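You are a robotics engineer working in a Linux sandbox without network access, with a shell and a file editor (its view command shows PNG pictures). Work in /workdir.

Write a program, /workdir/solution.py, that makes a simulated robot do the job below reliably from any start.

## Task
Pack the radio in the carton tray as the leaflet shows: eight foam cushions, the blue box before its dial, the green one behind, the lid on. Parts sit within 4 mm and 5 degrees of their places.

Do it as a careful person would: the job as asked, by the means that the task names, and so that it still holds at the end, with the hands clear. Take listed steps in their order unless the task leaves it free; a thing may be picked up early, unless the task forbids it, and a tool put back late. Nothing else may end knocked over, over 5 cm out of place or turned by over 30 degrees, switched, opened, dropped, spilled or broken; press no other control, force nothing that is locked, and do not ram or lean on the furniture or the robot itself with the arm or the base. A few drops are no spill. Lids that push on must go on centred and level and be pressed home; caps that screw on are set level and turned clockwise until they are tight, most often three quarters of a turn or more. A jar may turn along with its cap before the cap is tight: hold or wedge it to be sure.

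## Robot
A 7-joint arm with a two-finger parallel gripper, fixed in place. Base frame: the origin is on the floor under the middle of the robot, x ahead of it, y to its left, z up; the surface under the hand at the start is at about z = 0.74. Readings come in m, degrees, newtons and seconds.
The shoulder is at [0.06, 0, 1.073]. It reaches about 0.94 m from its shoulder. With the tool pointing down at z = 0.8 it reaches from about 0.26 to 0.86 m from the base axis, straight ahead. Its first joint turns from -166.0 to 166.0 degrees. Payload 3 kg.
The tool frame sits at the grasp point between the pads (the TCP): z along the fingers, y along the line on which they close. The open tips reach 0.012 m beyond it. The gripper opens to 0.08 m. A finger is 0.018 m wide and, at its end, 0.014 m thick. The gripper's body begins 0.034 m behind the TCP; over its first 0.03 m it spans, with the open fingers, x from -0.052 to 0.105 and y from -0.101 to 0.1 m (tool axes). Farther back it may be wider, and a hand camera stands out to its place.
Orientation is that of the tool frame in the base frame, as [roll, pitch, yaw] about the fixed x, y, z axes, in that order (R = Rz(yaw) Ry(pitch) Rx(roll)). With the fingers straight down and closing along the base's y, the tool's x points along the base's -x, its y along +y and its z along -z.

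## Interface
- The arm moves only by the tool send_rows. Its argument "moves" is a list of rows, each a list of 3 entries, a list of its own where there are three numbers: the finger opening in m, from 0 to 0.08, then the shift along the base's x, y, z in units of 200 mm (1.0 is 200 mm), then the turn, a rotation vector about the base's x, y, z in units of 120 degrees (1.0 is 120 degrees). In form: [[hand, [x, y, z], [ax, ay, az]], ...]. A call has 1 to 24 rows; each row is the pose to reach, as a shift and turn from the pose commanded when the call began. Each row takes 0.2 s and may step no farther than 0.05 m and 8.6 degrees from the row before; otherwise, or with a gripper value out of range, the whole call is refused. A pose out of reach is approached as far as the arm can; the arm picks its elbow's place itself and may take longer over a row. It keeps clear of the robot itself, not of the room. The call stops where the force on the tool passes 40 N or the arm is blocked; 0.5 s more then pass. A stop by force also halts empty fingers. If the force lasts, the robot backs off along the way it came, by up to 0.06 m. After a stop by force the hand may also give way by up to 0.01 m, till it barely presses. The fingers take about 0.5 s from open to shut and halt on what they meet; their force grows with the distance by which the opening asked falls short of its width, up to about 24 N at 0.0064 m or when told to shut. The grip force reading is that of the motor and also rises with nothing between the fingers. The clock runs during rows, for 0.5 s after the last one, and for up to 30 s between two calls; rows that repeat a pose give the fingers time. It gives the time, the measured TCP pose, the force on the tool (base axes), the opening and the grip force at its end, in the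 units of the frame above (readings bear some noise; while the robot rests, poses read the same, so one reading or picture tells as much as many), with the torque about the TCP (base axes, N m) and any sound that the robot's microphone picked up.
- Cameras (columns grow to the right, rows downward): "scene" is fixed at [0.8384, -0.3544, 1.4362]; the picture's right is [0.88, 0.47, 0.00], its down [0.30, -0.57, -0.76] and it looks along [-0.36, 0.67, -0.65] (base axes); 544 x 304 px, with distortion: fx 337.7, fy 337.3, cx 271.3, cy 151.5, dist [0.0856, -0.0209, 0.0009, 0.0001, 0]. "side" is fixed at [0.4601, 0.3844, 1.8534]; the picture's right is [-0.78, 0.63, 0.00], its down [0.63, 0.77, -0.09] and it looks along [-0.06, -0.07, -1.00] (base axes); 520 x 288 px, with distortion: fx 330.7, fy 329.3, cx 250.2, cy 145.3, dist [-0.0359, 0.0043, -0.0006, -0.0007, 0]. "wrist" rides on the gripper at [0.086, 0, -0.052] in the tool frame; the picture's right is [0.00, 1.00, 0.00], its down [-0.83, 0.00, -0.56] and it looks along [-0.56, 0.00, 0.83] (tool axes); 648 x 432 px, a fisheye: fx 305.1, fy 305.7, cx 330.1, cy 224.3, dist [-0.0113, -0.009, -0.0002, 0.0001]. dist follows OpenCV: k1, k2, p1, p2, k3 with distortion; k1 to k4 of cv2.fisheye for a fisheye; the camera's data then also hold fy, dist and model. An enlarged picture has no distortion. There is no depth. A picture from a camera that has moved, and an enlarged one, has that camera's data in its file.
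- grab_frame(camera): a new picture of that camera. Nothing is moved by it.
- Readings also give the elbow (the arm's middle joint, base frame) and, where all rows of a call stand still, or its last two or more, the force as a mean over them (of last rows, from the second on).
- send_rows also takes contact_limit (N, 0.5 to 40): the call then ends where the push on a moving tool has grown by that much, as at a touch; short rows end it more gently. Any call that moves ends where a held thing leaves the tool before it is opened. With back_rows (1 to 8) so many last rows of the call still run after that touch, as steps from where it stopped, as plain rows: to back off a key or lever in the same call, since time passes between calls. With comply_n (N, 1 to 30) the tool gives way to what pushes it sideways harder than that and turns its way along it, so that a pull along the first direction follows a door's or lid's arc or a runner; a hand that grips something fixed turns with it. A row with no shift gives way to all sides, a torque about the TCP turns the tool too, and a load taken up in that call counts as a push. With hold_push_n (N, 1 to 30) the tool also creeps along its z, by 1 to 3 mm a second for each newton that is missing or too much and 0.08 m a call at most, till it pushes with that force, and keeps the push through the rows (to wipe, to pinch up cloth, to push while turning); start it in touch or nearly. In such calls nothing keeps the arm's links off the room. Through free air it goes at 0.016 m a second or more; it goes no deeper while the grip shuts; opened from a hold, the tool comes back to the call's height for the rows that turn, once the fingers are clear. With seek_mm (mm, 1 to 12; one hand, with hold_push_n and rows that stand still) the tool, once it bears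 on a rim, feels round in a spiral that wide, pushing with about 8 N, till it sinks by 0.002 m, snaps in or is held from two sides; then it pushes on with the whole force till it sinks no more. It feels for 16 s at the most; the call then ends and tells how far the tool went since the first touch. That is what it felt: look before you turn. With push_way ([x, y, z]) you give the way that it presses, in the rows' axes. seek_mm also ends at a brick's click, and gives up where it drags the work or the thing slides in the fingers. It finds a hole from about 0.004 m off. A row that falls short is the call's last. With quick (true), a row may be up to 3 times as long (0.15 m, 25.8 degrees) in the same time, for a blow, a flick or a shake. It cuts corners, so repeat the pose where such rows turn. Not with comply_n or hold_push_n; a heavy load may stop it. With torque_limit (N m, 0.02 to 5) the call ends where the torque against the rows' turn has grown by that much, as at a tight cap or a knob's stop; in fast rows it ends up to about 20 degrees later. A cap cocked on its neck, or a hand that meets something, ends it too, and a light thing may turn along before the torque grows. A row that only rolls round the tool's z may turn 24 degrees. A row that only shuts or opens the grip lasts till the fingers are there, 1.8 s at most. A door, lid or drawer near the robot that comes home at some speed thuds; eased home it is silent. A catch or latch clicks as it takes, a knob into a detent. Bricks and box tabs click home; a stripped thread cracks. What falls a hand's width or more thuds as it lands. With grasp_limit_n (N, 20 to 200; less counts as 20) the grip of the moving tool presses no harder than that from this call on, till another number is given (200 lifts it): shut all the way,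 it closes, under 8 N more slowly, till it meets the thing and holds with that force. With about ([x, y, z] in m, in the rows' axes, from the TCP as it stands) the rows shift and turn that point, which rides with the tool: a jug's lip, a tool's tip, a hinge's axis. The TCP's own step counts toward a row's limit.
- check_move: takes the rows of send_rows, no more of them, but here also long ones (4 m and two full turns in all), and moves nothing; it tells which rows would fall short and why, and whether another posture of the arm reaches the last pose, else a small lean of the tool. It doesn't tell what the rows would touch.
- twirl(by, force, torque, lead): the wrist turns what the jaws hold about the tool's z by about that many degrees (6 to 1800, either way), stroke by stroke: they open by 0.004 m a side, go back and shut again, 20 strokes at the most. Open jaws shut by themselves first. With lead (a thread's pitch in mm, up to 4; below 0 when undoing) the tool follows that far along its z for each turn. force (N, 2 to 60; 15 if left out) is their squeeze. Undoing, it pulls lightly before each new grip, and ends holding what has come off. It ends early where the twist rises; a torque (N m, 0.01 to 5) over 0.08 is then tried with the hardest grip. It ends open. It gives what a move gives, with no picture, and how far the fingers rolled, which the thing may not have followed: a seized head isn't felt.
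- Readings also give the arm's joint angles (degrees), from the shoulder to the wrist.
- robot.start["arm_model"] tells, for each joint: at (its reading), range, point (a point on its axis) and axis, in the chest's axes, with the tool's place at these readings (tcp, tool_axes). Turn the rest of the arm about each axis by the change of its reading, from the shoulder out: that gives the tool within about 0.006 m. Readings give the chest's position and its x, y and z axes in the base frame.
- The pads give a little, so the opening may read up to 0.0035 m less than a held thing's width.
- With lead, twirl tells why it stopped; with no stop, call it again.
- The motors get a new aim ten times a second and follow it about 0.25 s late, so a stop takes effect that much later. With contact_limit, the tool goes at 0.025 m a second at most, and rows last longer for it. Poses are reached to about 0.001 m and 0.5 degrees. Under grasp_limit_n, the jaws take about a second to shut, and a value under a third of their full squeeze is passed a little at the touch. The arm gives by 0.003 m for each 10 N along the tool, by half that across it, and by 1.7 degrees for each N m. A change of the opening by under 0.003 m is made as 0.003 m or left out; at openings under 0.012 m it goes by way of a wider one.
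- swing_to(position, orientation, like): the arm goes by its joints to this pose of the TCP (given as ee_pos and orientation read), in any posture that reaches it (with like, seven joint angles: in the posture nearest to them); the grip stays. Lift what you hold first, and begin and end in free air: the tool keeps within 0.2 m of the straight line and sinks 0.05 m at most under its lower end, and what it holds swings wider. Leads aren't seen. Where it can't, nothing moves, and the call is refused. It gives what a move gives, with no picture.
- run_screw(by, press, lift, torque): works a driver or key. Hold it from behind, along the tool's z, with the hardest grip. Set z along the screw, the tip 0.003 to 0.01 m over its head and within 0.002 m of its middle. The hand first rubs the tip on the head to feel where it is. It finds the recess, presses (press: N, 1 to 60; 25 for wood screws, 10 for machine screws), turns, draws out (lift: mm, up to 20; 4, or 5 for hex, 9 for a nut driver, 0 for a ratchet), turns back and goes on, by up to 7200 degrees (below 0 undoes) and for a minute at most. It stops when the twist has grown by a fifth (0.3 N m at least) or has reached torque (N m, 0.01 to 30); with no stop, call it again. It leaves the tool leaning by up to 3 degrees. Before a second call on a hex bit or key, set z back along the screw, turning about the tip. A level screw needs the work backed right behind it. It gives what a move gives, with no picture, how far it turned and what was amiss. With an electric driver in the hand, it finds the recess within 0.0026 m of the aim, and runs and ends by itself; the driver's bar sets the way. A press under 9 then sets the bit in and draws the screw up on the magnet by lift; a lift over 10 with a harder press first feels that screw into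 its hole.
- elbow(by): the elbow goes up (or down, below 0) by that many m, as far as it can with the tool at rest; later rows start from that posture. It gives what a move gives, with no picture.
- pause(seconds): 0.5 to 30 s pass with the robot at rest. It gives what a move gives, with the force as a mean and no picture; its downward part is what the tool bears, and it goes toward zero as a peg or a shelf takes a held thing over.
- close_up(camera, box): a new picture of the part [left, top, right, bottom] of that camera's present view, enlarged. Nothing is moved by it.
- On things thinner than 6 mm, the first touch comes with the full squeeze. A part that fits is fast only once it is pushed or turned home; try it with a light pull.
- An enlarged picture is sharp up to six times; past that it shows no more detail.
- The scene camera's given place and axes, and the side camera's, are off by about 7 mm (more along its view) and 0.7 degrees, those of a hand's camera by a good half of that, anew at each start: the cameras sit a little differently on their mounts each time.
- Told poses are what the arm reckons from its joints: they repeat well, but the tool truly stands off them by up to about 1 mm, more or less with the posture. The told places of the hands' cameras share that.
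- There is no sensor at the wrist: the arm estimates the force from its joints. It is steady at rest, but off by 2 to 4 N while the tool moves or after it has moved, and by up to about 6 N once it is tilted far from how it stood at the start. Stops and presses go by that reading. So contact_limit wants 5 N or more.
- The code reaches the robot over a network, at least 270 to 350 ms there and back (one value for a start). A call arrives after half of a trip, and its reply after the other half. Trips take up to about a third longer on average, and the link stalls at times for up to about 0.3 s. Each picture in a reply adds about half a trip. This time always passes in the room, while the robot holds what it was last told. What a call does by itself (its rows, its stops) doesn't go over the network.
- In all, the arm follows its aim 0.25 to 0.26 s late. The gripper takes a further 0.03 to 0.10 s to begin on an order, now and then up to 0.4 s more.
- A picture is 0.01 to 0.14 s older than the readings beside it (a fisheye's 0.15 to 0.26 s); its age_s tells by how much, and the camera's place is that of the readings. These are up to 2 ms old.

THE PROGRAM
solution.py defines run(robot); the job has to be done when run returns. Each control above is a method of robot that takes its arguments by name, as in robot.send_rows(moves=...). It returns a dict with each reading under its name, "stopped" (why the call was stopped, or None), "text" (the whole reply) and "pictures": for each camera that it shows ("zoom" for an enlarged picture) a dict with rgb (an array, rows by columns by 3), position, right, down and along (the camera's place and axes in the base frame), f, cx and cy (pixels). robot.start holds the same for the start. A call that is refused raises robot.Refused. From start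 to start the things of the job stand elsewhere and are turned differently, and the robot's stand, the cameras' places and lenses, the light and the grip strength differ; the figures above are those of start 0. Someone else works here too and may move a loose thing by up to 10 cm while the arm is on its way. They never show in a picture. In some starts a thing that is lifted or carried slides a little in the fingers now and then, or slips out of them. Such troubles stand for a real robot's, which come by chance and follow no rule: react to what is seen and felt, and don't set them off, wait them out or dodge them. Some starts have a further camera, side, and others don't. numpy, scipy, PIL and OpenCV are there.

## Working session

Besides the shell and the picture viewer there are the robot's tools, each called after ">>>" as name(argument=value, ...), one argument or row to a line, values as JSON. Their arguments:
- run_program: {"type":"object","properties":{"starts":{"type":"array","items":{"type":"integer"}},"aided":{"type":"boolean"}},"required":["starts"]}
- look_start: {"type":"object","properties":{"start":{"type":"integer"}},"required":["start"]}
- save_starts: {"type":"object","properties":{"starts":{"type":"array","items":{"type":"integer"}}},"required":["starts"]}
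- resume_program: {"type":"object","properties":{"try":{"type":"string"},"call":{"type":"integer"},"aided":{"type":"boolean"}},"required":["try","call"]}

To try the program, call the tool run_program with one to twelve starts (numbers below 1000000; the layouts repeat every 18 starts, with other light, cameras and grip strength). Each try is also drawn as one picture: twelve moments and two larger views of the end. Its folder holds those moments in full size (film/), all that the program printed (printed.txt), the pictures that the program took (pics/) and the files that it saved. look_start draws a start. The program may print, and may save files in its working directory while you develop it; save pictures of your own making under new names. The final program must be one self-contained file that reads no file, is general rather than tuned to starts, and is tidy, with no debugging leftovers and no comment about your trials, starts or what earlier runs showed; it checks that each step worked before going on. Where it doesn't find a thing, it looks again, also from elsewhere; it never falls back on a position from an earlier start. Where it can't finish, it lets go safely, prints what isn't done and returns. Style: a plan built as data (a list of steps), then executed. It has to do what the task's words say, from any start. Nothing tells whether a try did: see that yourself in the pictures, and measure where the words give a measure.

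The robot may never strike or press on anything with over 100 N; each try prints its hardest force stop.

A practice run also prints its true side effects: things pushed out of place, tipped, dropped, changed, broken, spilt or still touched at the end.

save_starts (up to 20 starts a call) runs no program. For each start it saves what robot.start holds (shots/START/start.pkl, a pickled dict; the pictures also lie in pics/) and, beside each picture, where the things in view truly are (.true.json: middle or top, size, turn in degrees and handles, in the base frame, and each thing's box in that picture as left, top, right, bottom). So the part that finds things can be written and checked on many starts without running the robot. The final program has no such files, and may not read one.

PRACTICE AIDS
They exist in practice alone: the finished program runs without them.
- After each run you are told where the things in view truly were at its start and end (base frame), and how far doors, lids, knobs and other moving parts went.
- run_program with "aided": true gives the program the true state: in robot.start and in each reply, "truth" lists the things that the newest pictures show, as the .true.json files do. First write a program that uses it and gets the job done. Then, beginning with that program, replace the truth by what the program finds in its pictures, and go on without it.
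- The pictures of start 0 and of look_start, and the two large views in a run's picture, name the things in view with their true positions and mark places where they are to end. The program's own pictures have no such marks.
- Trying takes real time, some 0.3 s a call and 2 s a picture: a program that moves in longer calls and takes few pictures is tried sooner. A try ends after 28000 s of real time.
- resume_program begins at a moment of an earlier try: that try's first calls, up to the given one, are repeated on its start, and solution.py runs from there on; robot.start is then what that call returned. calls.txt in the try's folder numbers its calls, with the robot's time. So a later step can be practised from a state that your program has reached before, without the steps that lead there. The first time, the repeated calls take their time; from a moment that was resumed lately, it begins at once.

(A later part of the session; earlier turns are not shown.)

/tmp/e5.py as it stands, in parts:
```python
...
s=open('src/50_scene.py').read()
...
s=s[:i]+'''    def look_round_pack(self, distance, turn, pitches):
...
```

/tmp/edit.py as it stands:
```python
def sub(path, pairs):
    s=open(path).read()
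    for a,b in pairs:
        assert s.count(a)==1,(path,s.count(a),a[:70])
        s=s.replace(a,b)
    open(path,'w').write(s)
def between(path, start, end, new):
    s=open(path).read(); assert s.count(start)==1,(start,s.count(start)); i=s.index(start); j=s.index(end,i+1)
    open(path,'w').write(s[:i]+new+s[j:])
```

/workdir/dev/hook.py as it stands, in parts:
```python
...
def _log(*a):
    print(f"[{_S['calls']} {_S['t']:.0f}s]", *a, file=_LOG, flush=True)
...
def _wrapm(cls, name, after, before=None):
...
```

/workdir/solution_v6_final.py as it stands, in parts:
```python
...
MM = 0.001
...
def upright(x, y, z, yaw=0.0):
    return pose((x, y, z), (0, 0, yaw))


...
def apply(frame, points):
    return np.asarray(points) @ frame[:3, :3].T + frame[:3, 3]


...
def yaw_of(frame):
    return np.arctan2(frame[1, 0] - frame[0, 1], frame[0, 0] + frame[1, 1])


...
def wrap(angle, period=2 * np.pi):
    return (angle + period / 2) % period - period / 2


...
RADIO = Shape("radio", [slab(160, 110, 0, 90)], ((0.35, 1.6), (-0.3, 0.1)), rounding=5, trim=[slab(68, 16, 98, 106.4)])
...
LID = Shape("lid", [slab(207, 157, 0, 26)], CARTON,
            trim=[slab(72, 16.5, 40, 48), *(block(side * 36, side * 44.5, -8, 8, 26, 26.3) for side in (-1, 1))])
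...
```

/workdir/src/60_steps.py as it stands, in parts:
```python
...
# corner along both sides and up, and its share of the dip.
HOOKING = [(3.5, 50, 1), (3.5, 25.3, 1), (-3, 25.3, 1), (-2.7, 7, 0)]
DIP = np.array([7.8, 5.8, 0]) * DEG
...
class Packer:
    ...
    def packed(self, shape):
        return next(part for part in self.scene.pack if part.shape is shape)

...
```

View /workdir/runs/064_start1110/film/10_788s.png

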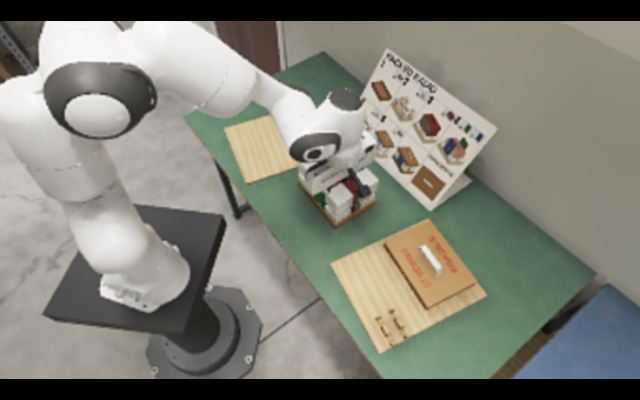

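```bash
cd /workdir; python - <<'E'
import sys; sys.path.insert(0,'/tmp')
from edit import *
sub('src/60_steps.py',[('(-3, 25.3, 1), (-2.7, 7, 0)]','(-3, 25.3, 1), (-2.7, 9, 0), (0, 4, 0)]')])
E
cat > /tmp/catch.py <<'E'
RESUME=['/workdir/runs/%s.pkl'%x for x in ('048_start1008/state14','048_start1004/state17','048_start1011/state14','043_start72/state15','043_start67/state14','043_start71/state14')]
def _truth(packer):
    T = {}
    for cam in ('scene', 'wrist'):
        for x in packer.scene.robot.grab_frame(camera=cam).get('truth') or []: T[x['name'], tuple(np.round(x['centre'], 3))] = x
    T = list(T.values()); rad = [x for x in T if 'table radio' in x['name']] or [x for x in T if 'tray' in x['name']]
    F = inv(upright(*rad[0]['centre'][:2], 0, yaw_of(packer.packed(RADIO).pose)))
    return ' '.join(f"{x['name'][:4]}{(apply(F, x['centre']) / MM).round().astype(int).tolist()}t{wrap(x['tilt'],90):.0f}" for x in T if x['centre'][2] > 0.83 and 'leaf' not in x['name'])
_lower = Packer.lower
def _bad(self, seat, hold):
    if seat.shape is LID and not _S.get('caught'):
        _S['caught'] = 1
        keep = HOOKING[:]; HOOKING[:] = [(0, 50, 0)]
        r = _lower(self, seat._replace(place=(*OFF, 85.5, 0)), hold); HOOKING[:] = keep
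        _log('BADLID', r, _truth(self)); return r
    return _lower(self, seat, hold)
Packer.lower = _bad
_wrapm(Packer, 'review', lambda s, r: _log('TRUTH', _truth(s)))
OFF=(0,2.6)
E
./build.sh dev /tmp/catch.py
```

```text
1687 solution.py
```

>>> resume_program(
  try="048_start1008",
  call=318,
  aided=true,
)

```text
start 1008: the program ran to its end; ended at 1000 s after 112 calls; force stops 1, the hardest at 40 N; side effects: none; picture: runs/065_start1008/film.png
truly, at the start (base frame, m): shallow carton tray middle [0.51, 0.381, 0.757], turned 83.0 degrees; foam cushion cap middle [0.125, 0.545, 0.777], turned -43.0 degrees; foam cushion cap middle [0.192, 0.483, 0.777], turned 47.0 degrees; foam cushion cap middle [0.26, 0.421, 0.777], turned 137.0 degrees; foam cushion cap middle [0.328, 0.494, 0.777], turned -133.0 degrees; foam cushion cap middle [0.26, 0.556, 0.777], turned 179.0 degrees; foam cushion cap middle [0.193, 0.619, 0.777], turned -87.0 degrees; foam cushion cap middle [0.328, 0.63, 0.777], turned 5.0 degrees; foam cushion cap middle [0.396, 0.567, 0.777], turned 91.0 degrees; red table radio middle [0.565, 0.143, 0.802], turned 37.0 degrees; blue lead box middle [0.682, 0.042, 0.811], turned 44.0 degrees; green aerial box middle [0.712, 0.01, 0.811], turned 44.0 degrees; carton lid with a handle middle [0.757, 0.224, 0.773], turned -46.0 degrees; board for foam cushions middle [0.274, 0.571, 0.744], turned -43.0 degrees
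truly, at the end (base frame, m): shallow carton tray middle [0.509, 0.38, 0.757], turned 84.0 degrees; foam cushion cap middle [0.456, 0.315, 0.772], turned -6.0 degrees; foam cushion cap middle [0.471, 0.456, 0.772], turned -96.0 degrees; foam cushion cap middle [0.563, 0.446, 0.772], turned 174.0 degrees; foam cushion cap middle [0.548, 0.305, 0.772], turned 84.0 degrees; foam cushion cap middle [0.473, 0.457, 0.842], turned -60.0 degrees; foam cushion cap middle [0.458, 0.316, 0.842], turned 41.0 degrees; foam cushion cap middle [0.562, 0.446, 0.842], turned -144.0 degrees; foam cushion cap middle [0.548, 0.307, 0.842], turned 135.0 degrees; red table radio middle [0.51, 0.381, 0.815], turned 84.0 degrees; blue lead box middle [0.574, 0.374, 0.804], turned 84.0 degrees; green aerial box middle [0.446, 0.388, 0.804], turned 84.0 degrees; carton lid with a handle middle [0.509, 0.38, 0.872], turned -96.0 degrees; board for the radio middle [0.71, 0.165, 0.755], turned -46.0 degrees; leaflet for the packed radio middle [0.694, 0.586, 0.873], turned -46.0 degrees
```

```bash
cd /workdir; grep -vE "  v[0-9]|  err" runs/065_start1008/log.txt | cut -c1-210
```

```text
[1 0s] STEP 1 lid
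[6 768s] CHOOSE lid (0, 0, 85.5, 0) ((0, 0, 30), 'head -109 pitch 0')
[12 782s] fingers 0 -> 16.1 F [-0.3  1.1 -0.4]
[14 785s] elbow JOINTS [31.2, 51.5, -17.8, 79.3, 17.6, 51.7, 55.1] [0.326, 0.1321, 1.2079]
[20 798s] STOP row 2: touch [508.2 381.1 908.8] F [-1.1, 0.0, 0.1] w 0.0161
[21 800s] lower False [ 0.1  0.3 53.4][ 0.1  0.2 -0.1] [-0.4  1.3  0.5]
[23 800s] BADLID False foam[72, 45, 842]t0 foam[-70, 45, 842]t0 foam[70, -49, 842]t0 foam[-70, -48, 842]t0 cart[0, 2, 922]t2
[23 800s] SETDOWN [761.3 220.4 750. ] lean 0 head 71
[28 814s] STOP row 1: touch [760.4 220.7 790.8] F [-1.8, 2.6, -0.7] w 0.0161
[34 827s] SEATED False high (70.1, -45.1, 52, 90)
[39 840s] SEATED False high (70.1, -45.1, 52, 90)
[41 840s] TRUTH foam[72, 45, 842]t0 foam[-70, 45, 842]t0 foam[70, -49, 842]t0 foam[-71, -47, 842]t0
[41 840s] STEP 2 high cushion 2
[45 851s] PUSHHOME 90 [np.float64(3.9)] error 1.2
[56 878s] TRUTH foam[71, 45, 842]t0 foam[-70, 45, 842]t0 foam[70, -45, 842]t0 foam[-70, -47, 842]t0
[56 878s] STEP 3 high cushion 2
[66 901s] TRUTH foam[71, 45, 842]t0 foam[-70, 45, 842]t0 foam[70, -45, 842]t0 foam[-70, -47, 842]t0
[66 901s] STEP 4 tuck in the cushions
[66 901s] TUCK [(0, [np.float64(2.7)])]
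[66 901s] PUSHHOME 0 [np.float64(2.7)] error 0.9
[77 929s] TRUTH foam[71, 45, 842]t0 foam[-70, 45, 842]t0 foam[70, -45, 842]t0 foam[-70, -45, 842]t0
[77 929s] STEP 5 lid
[78 938s] send_rows JOINTS [92.8, 31.5, -77.6, 114.0, 35.3, 54.1, -5.7] [0.1321, 0.1841, 1.333]
[79 940s] elbow JOINTS [68.3, 12.8, -47.4, 115.7, 8.4, 47.2, 11.6] [0.162, 0.093, 1.369]
[83 946s] CHOOSE lid (0, 0, 85.5, 0) ((0, 0, 30), 'head -109 pitch 0')
[89 960s] fingers 0 -> 16.1 F [-0.6  0.5  0.5]
[100 980s] STOP row 2: touch [509.4 381.2 889.5] F [-0.3, 0.8, 1.3] w 0.0161
[100 980s] lower True [-0.  -0.1  3.3][ 0.1 -0.2 -0.1] [-0.3  0.8  1.3]
[109 995s] TRUTH foam[72, 44, 842]t0 foam[-70, 45, 842]t0 foam[70, -45, 842]t0 foam[-70, -45, 842]t0 cart[-1, 1, 872]t0
[110 999s] SCORE low 0.9/0,0.7/0,0.9/0,0.8/0 high 2.8,2.8,0.3,2.5 radio 1.4/0 blue  0.9/0 green 2.1/0 lid 0.0/0
[110 999s] END real 265 cpu 15
```

```bash
cd /workdir; grep -l -E "STOP.*(force|blocked)" runs/04*/log.txt runs/06*/log.txt; for f in runs/048_start1008 runs/048_start1004 runs/048_start1011; do echo == $f; grep -B7 -A4 -E "STOP.*(force|blocked)" $f/log.txt | cut -c1-190; done
```

```text
runs/043_start68/log.txt
runs/045_start89/log.txt
runs/048_start1008/log.txt
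== runs/048_start1008
[39 111s]   v17+18 inspect lowx1 0.72/405 moved [ 0.2 -0.1  0. ][0.1 0.1 0.1] vs [-0.4 -0.6 -0. ] yaw 0.5 tilt 0.2/0
[39 111s] CHOOSE low (-71, -46, 3.7, 0) ((10, -19, 38), 'head 119 pitch 10')
[42 121s]   v19 pick lowx1 0.86/132 moved [ 0.1 -0.5  0.3][ 0.  -0.1 -0. ] vs [-0.8 -0.3  0.3] yaw 0.5 tilt 0.1/0
[45 127s] fingers 0 -> 7.4 F [-1.2 -0.1  1.7]
[50 137s]   v20 see_held lowx1 0.84/107 moved [ 0.2 -0.8  0. ][0.6 0.1 0.7] 
[50 137s]   v20 see_group trayx1 0.92/141 moved [0.5 0.2 0.2][-0.   0.1 -0.2] vs [-0.6 -0.1 -0. ] yaw -0.0 tilt 0.1/0
[51 139s]   err [ 0.2 -0.3 -0. ] [-0.1 -0.1 -0.2]
[52 142s] STOP row 2: the force on the tool passed its limit at 40 N (the readings are from after the stop) [566.1 316.5 796.3] F [-0.4, 2.8, 1.0] w 0.0074
[52 142s]   err [-0.2 -0.2  2.2] [-0.1 -0.1 -0.2]
[52 142s] lower True [-0.3  0.1  2.2][-0.1  0.1 -0.2] [-0.4  2.8  1. ]
[59 156s]   v21+22 see_group trayx2 0.81/721 moved [-2.6 -0.7 -0.3][-0.2  0.  -0.1] vs [-0.2 -0.8 -0.5] yaw -0.1 tilt 0.2/0
[59 156s]   v21+22 is_seated lowx1 0.71/244 moved [ 0.2 -0.1  0.1][ 0.  -0.1  0.2] vs [-0.2 -0.8 -0.2] yaw 0.1 tilt 0.1/0
== runs/048_start1004
== runs/048_start1011
```

```bash
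cd /workdir; cat src/30_vision.py; ./build.sh final; python -m pyflakes solution.py 2>&1 | head; grep -n -i -E "truth|aided|start [0-9]|debug|todo|open\(" solution.py
```

```text
# ---------------------------------------------------------------- seeing

Fit = namedtuple("Fit", "parts edges score count change", defaults=[None])
BLURS = (4.0, 2.0, 1.0)
FEWEST_POINTS = 12


def freedom(shift, turn, stretch=1e-5):
    """How far a pose may be off: millimetres along and degrees about each axis, and a share of its width."""
    return np.r_[np.multiply(shift, MM), np.multiply(turn, DEG), stretch]


def sample(image, pixels):
    places = pixels.reshape(-1, pixels.shape[-2], 2).astype(np.float32)
    values = cv2.remap(image, places, None, cv2.INTER_LINEAR, borderMode=cv2.BORDER_REPLICATE)
    return values.reshape(pixels.shape[:-1] + image.shape[2:])


def doubled(normals):
    """Directions at twice their angle, so that opposite ones are alike."""
    return np.stack([normals[..., 0] ** 2 - normals[..., 1] ** 2, 2 * normals[..., 0] * normals[..., 1]], axis=-1)


def hue_of(rgb):
    logs = np.log(rgb + 12)
    return logs[..., [0, 2]] - logs[..., [1]]


def likeness(rgb, shape):
    """1 where the colour is the shape's, falling to 0 for other colours."""
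    hue = hue_of(rgb)
    return np.clip(1 - norm(hue - np.clip(hue, *shape.colour), axis=-1) / 0.06, 0, 1).astype(np.float32)


def grain_of(rgb):
    """The doubled normal of the edge at each pixel: of length 1 at a clear edge, short in a plain area."""
    layers = np.dstack([np.log(rgb.mean(axis=2) + 30), 1.5 * hue_of(cv2.GaussianBlur(rgb, None, 0.8))])
    slopes = np.stack([cv2.Sobel(layers, -1, 1, 0), cv2.Sobel(layers, -1, 0, 1)], axis=-1) / 8
    return doubled(slopes).sum(axis=2) / ((slopes ** 2).sum(axis=(2, 3))[..., None] + 0.015 ** 2)


def told_pose(picture):
    axes = np.column_stack([picture["right"], picture["down"], picture["along"]])
    return pose(picture["position"], Rotation.from_matrix(axes).as_rotvec())


class View:
    """A picture of the wrist camera, which is told to sit at mount on the tool and is off that by skew."""

    def __init__(self, picture, opening, mount, skew):
        self.rgb = cv2.GaussianBlur(picture["rgb"].astype(np.float32), None, 0.6)
        self.focus = np.array([picture["f"], picture["fy"]])
        self.centre = np.array([picture["cx"], picture["cy"]])
        self.bend = np.r_[picture["dist"][3::-1], 1]
        self.told = told_pose(picture)
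        self.camera = self.told @ skew
        self.tool = self.told @ inv(mount)
        self.hand = np.vstack([finger_blocks(opening), HAND[:1]])
        grain = grain_of(self.rgb)
        self.grain = {blur: cv2.GaussianBlur(grain, None, blur) for blur in BLURS}

    def project(self, points, camera=None):
        local = apply(inv(self.camera if camera is None else camera), points)
        angle = np.arctan2(norm(local[..., :2], axis=-1), local[..., 2]).clip(max=1.3)
        return self.centre + self.focus * unit(local[..., :2]) * (angle * np.polyval(self.bend, angle ** 2))[..., None]

    def ahead(self, level):
        """The x and y at which the camera's axis meets that level."""
        eye, along = self.camera[:3, 3], self.camera[:3, 2]
        return eye[:2] + along[:2] * (level - eye[2]) / along[2]

    def shows(self, points, parts=()):
        """Which points are in the picture, hidden neither by the hand nor by one of the parts."""
        pixels = self.project(points)
        shown = ((pixels > 4) & (pixels < np.subtract(self.rgb.shape[1::-1], 5))).all(axis=1)
        shown &= norm((pixels - self.centre) / self.focus, axis=1) < 56 * DEG
        for frame, blocks in [(self.tool, self.hand)] + [(part.pose, part.shape.blocks) for part in parts]:
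            back = inv(frame)
            shown[shown] = ~blocked(apply(back, points[shown]), apply(back, self.camera[:3, 3]), blocks)
        return shown

    def edges(self, part, everything):
        """The part's edge points that are in view; a rounded edge is seen where the line of sight grazes it."""
        points, along, first, second, convex = part.shape.edges
        rays = apply(inv(part.pose), self.camera[:3, 3]) - points
        facing = np.column_stack([(unit(rays) * first).sum(axis=1), (unit(rays) * second).sum(axis=1)])
        outline = convex & (facing.prod(axis=1) < 0)
        outward = unit(np.where(outline[:, None], abs(facing[:, 1:]) * first + abs(facing[:, :1]) * second,
                                first + second))
        seen = outline | (facing.min(axis=1) > 0.05)
        seen &= self.shows(apply(part.pose, points + 0.2 * MM * (first + second)), everything)
        points = apply(part.pose, points + part.shape.rounding[:, None] * (outward - first - second))[seen]
        pixels = self.project(points)
        ways = unit(self.project(points + MM * along[seen] @ part.pose[:3, :3].T) - pixels)
        blur = 0.5 * part.shape.rounding * ~outline * self.focus[0] / norm(rays, axis=1)
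        return points, pixels, ways[:, ::-1] * (1, -1), blur[seen]


@dataclass
class Sight:
    """Edge points in a view: their pixels, their edges' normals there, and how blurred those are."""
    view: View
    points: np.ndarray
    pixels: np.ndarray
    normals: np.ndarray
    blur: np.ndarray

    def agreement(self, blur=BLURS[-1], shifts=0):
        """For each point, how well the picture has an edge there that runs the right way."""
        return (sample(self.view.grain[blur], self.pixels + shifts) * doubled(self.normals)).sum(axis=-1)

    def snapped(self, reach):
        """The pixels moved across their edges onto the picture's, without those that meet none."""
        steps = np.arange(-reach - 1, reach + 1.1, 0.5)
        across = self.pixels[:, None] + steps[:, None] * self.normals[:, None]
        ways = self.normals[:, None, ::-1] * (1, -1)
        lines = np.mean([sample(self.view.rgb, across + side * ways) for side in (-3, -1.5, 0, 1.5, 3)], axis=0)
        slope = norm(lines[:, 2:] - lines[:, :-2], axis=-1) / (norm(lines.mean(axis=1), axis=-1)[:, None] + 50)
        before, here, after = slope[:, :-2], slope[:, 1:-1], slope[:, 2:]
        peaks = ((here >= before) & (here > after)) * here * np.exp(-2 * (steps[2:-2] / reach) ** 2)
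        best = np.arange(len(peaks)), peaks.argmax(axis=1)
        offsets = steps[2:-2][best[1]] + 0.25 * ((after - before) / (abs(2 * here - before - after) + 1e-9))[best]
        pixels = self.pixels + offsets[:, None] * self.normals
        blur = np.hypot(self.blur, 0.03 / (here[best] + 1e-9))
        met = peaks[best] > 0.01
        return Sight(self.view, self.points[met], pixels[met], self.normals[met], blur[met])

    def shifts(self, move, camera=None):
        return self.view.project(apply(move, self.points), camera) - self.pixels

    def misfit(self, move, camera=None):
        return (self.shifts(move, camera) * self.normals).sum(axis=1) / np.hypot(0.8, self.blur)


def sights_of(views, parts, others):
    """What each of the views shows of the parts, if that is enough to go by."""
    sights = [Sight(view, *map(np.concatenate, zip(*[view.edges(part, [*parts, *others]) for part in parts])))
              for view in views]
    return [sight for sight in sights if len(sight.points) >= FEWEST_POINTS]


def best_change(errors, spread, first):
    """The change, expected to be of about the size of spread, that makes all errors but the stray ones small."""
    def costs(scaled):
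        gaps = errors(scaled * spread)
        return np.r_[np.sign(gaps) * np.sqrt(np.log1p(gaps ** 2)), scaled]

    return least_squares(costs, first / spread, xtol=1e-4, ftol=1e-4, max_nfev=25).x * spread


def search(sights, spread, frame):
    """Tries many changes of pose, ever closer to those that agree best with the pictures."""
    slopes = [(sight, 10 * np.array([sight.shifts(motion(frame, change)) for change in np.diag(spread / 10)]))
              for sight in sights]
    across = np.hstack([(slope * sight.normals).sum(axis=2) for sight, slope in slopes])
    pixels_moved = np.sqrt((across ** 2).mean(axis=1)) + 1e-6
    random = np.random.default_rng(0)
    tries = np.vstack([0 * spread, random.normal(size=(1500, len(spread)))])
    for blur in np.repeat(BLURS, 2):
        scores = np.hstack([sight.agreement(blur, np.tensordot(tries, slope, 1)) for sight, slope in slopes])
        best = tries[np.argsort(0.003 * (tries ** 2).sum(axis=1) - scores.mean(axis=1))[:30]]
        jitter = random.normal(size=(600, len(spread))) * np.minimum(0.6 * blur / pixels_moved, 0.4)
        tries = np.vstack([best, np.repeat(best, 20, axis=0) + jitter])
    return best[0] * spread


def judge(views, parts, others):
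    """Rates parts where they are taken to be, from 0 to 1: by their edges, and by these and their colour (score)."""
    sights = sights_of(views, parts, others)
    if not sights:
        return Fit(parts, 0.0, 0.0, 0)
    colours = []
    for view, part in itertools.product(views, parts):
        skin = apply(part.pose, part.shape.skin)
        colours.extend(likeness(sample(view.rgb, view.project(skin)), part.shape)[view.shows(skin, [*parts, *others])])
    colour = min(np.mean(colours) / 0.6, 1) if len(colours) > 3 else 1
    agreement = np.concatenate([sight.agreement() for sight in sights])
    return Fit(parts, agreement.mean(), agreement.mean() * colour, len(agreement))


def evidence(found):
    """Grows with each edge point that the pictures bear out and falls with each that they don't."""
    return (found.score - 0.35) * found.count


def fit(views, parts, others, spread, frame=None):
    """Moves the parts, as one body and by about spread along the frame's axes, to where the pictures have them."""
    frame = parts[0].pose if frame is None else frame
    change = 0 * spread
    for reach in (None, 4, 3, 2):
        back = inv(motion(frame, change))
        sights = sights_of(views, moved(parts, motion(frame, change)), others)
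        if sights and reach is None:
            change = search(sights, spread, frame)
        elif sights:
            sights = [sight.snapped(reach) for sight in sights]
            change = best_change(lambda new: np.hstack([sight.misfit(motion(frame, new) @ back) for sight in sights]),
                                 spread, change)
    return judge(views, moved(parts, motion(frame, change)), others)._replace(change=change)


def fit_warily(views, parts, others, spreads, frame):
    """The fit within the first, narrow spread, unless that within the second is clearly better."""
    narrow, wide = [fit(views, parts, others, spread, frame) for spread in spreads]
    return wide if wide.edges > narrow.edges + 0.03 else narrow


def guises(part):
    """What else a part with this outline could be: a cushion opens up or down, towards any corner."""
    if part.shape in CAPS:
        return [Part(shape, part.pose @ upright(0, 0, 0, turn * 90 * DEG)) for shape in CAPS for turn in range(4)]
    return [part] + [Part(part.shape, part.pose @ upright(0, 0, 0, np.pi))] * (part.shape in LYING)


def recognise(views, part, others, spread):
    """Fits a loose part, then takes the guise that the pictures bear out best."""
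    found = fit(views, [part], others, spread)
    likeliest = sorted(guises(found.parts[0]), key=lambda guise: -evidence(judge(views, [guise], others)))
    return max([fit(views, [guise], others, spread / 3) for guise in likeliest[:2]], key=evidence)


def spot(view, shape, count, ground):
    """Likely poses of such a part at that height, found by its top face in a picture redrawn as from above."""
    step = max(shape.size[0] / 45, 2 * MM)
    level = ground + shape.size[2]
    eye, along = view.camera[:3, 3], view.camera[:3, 2]
    extent = np.arange(-1.1, 1.1, step / (eye[2] - level)) * (eye[2] - level)
    x, y = np.meshgrid(*[extent + eye[axis] + along[axis] * (eye[2] - level) for axis in (0, 1)])
    places = np.dstack([x, y, np.full_like(x, level)])
    blurred = cv2.GaussianBlur(view.rgb, None, 0.3 * step * view.focus[0] / (eye[2] - level))
    above = sample(blurred, view.project(places))
    shown = view.shows(places.reshape(-1, 3)).reshape(x.shape).astype(np.float32)
    grain = cv2.GaussianBlur(grain_of(above), None, 1.0) * shown[..., None]
    layers = [grain[..., 0], grain[..., 1], likeness(above, shape) * shown]

    outline = abs(shape.edges.points[:, 2] - shape.size[2]) < 0.5 * MM
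    radius = int(norm(shape.size[:2]) / 2 / step) + 1
    cells = np.dstack([*np.meshgrid(*[np.arange(-radius, radius + 1) * step] * 2), np.zeros((2 * radius + 1,) * 2)])
    yaws = np.arange(0, shape.period, 6 * DEG)
    scores = []
    for yaw in yaws:
        turn = upright(0, 0, 0, yaw)
        columns, rows = (apply(turn, shape.edges.points[outline])[:, :2] / step + radius).round().astype(int).T
        rim = np.zeros(cells.shape[:2] + (2,))
        np.add.at(rim, (rows, columns), -doubled(apply(turn, shape.edges.along[outline])) / outline.sum())
        face = (abs(apply(inv(turn), cells)[..., :2]) < shape.size[:2] / 2 - step).all(axis=-1)
        first, second, colour = (cv2.filter2D(layer, -1, kernel, borderType=cv2.BORDER_CONSTANT)
                                 for layer, kernel in zip(layers, (rim[..., 0], rim[..., 1], face / face.sum())))
        scores.append((first + second) * colour)
    best, best_yaw = np.max(scores, axis=0), yaws[np.argmax(scores, axis=0)]
    poses = []
    while len(poses) < count and best.max() > 0.12:
        peak = np.unravel_index(best.argmax(), best.shape)
        poses.append(upright(x[peak], y[peak], ground, best_yaw[peak]))
        best[np.hypot(x - x[peak], y - y[peak]) < 0.4 * shape.size[1]] = 0
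    return poses


def likely_middles(views, shape, others, random):
    """Points over the table and the others, and their odds of being the middle of a blob of the shape's colour."""
    count = (300, 1000)
    middles = np.dstack([*random.uniform(-0.35, 0.35, (2, *count)), np.full(count, TABLE_Z)])
    middles[..., :2] += random.choice([view.ahead(TABLE_Z) for view in views], count)
    for part in sorted(others, key=lambda part: part.top):
        middles[part.spans(middles, 0) & (random.random(count) < 0.5), 2] = part.top
    middles[..., 2] += shape.size.min() / 2 + random.exponential(0.025, count)
    odds, sightings = np.ones(count), np.zeros(count)
    for view in views:
        colour = likeness(view.rgb, shape)
        blobs = cv2.GaussianBlur(colour, None, 5) - cv2.GaussianBlur(colour, None, norm(shape.size) * view.focus[0])
        shown = view.shows(middles.reshape(-1, 3), others).reshape(count)
        odds[shown] *= 0.1 + 5 * sample(blobs, view.project(middles))[shown].clip(min=0)
        sightings += shown
    odds = (odds * (sightings > 1) + 1e-9).ravel()
    return middles.reshape(-1, 3), odds / odds.sum()


def spot_fallen(views, shape, others, count):
    """Likely poses of a part that may lie tilted: random tries, the best of which climb to where they fit."""
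    points, along, first, second, _ = edges_of(np.array([[-shape.size / 2, shape.size / 2]]), 1)

    def scores(tries, blur):
        turns = Rotation.from_rotvec(tries[:, 3:]).as_matrix().transpose(0, 2, 1)
        places = tries[:, None, :3] + points @ turns
        total = 0
        for view in views:
            rays = view.camera[:3, 3] - places
            seen = np.maximum(((first @ turns) * rays).sum(axis=-1), ((second @ turns) * rays).sum(axis=-1)) > 0
            pixels = view.project(places)
            ways = unit(view.project(places + MM * along @ turns) - pixels)
            total -= (sample(view.grain[blur], pixels) * doubled(ways) * seen[..., None]).sum(axis=(1, 2))
        return total

    random = np.random.default_rng(0)
    turns = Rotation.random(200000, random_state=random)
    turns = turns[turns.apply((0, 0, 1))[:, 2] > np.cos(55 * DEG)].as_rotvec()
    middles, odds = likely_middles(views, shape, others, random)
    tries = np.hstack([random.choice(middles, len(turns), p=odds), turns])
    best = tries[np.argsort(-np.hstack([scores(some, BLURS[0]) for some in np.array_split(tries, 10)]))[:250]]
    for blur in np.repeat(BLURS, (4, 2, 1)):
        jitter = blur * MM * np.repeat([1, 2.5 / norm(shape.size)], 3) * random.normal(size=(20, len(best), 6))
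        tries = best + jitter * np.linspace(0, 1.5, 20)[:, None, None]
        results = scores(tries.reshape(-1, 6), blur).reshape(20, -1)
        best = tries[results.argmax(axis=0), np.arange(len(best))]
    best = best[np.argsort(-results.max(axis=0))]
    poses = []
    while len(poses) < count and len(best):
        poses.append(pose(best[0, :3], best[0, 3:]) @ pose((0, 0, -shape.size[2] / 2)))
        best = best[norm(best[:, :3] - best[0, :3], axis=1) > 15 * MM]
    return poses


def calibrate(views, tray):
    """The camera's skew on its mount that makes views of the tray from several sides agree."""
    sights = []
    for view in views:
        found = fit([view], [tray], [], freedom((5, 5, 4), (0.5, 0.5, 1.5)))
        if found.score > 0.6:
            sights.append((sights_of([view], found.parts, [])[0].snapped(2), inv(found.parts[0].pose)))
    if len(sights) < 4:
        return None
    level = levelled(tray.pose, TABLE_Z)

    def errors(change):
        skew, tray_pose = pose(change[:3], change[3:6]), level @ upright(*change[6:8], 0, change[8])
        return np.hstack([sight.misfit(tray_pose @ back, sight.view.told @ skew) for sight, back in sights])

    change = best_change(errors, np.r_[freedom((4, 4, 6), (0.5, 0.5, 0.5))[:6], 0.01, 0.01, 3 * DEG], np.zeros(9))
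    return pose(change[:3], change[3:6]) if np.median(abs(errors(change))) < 0.8 else None


1511 solution.py
python3.13: No module named pyflakes
```

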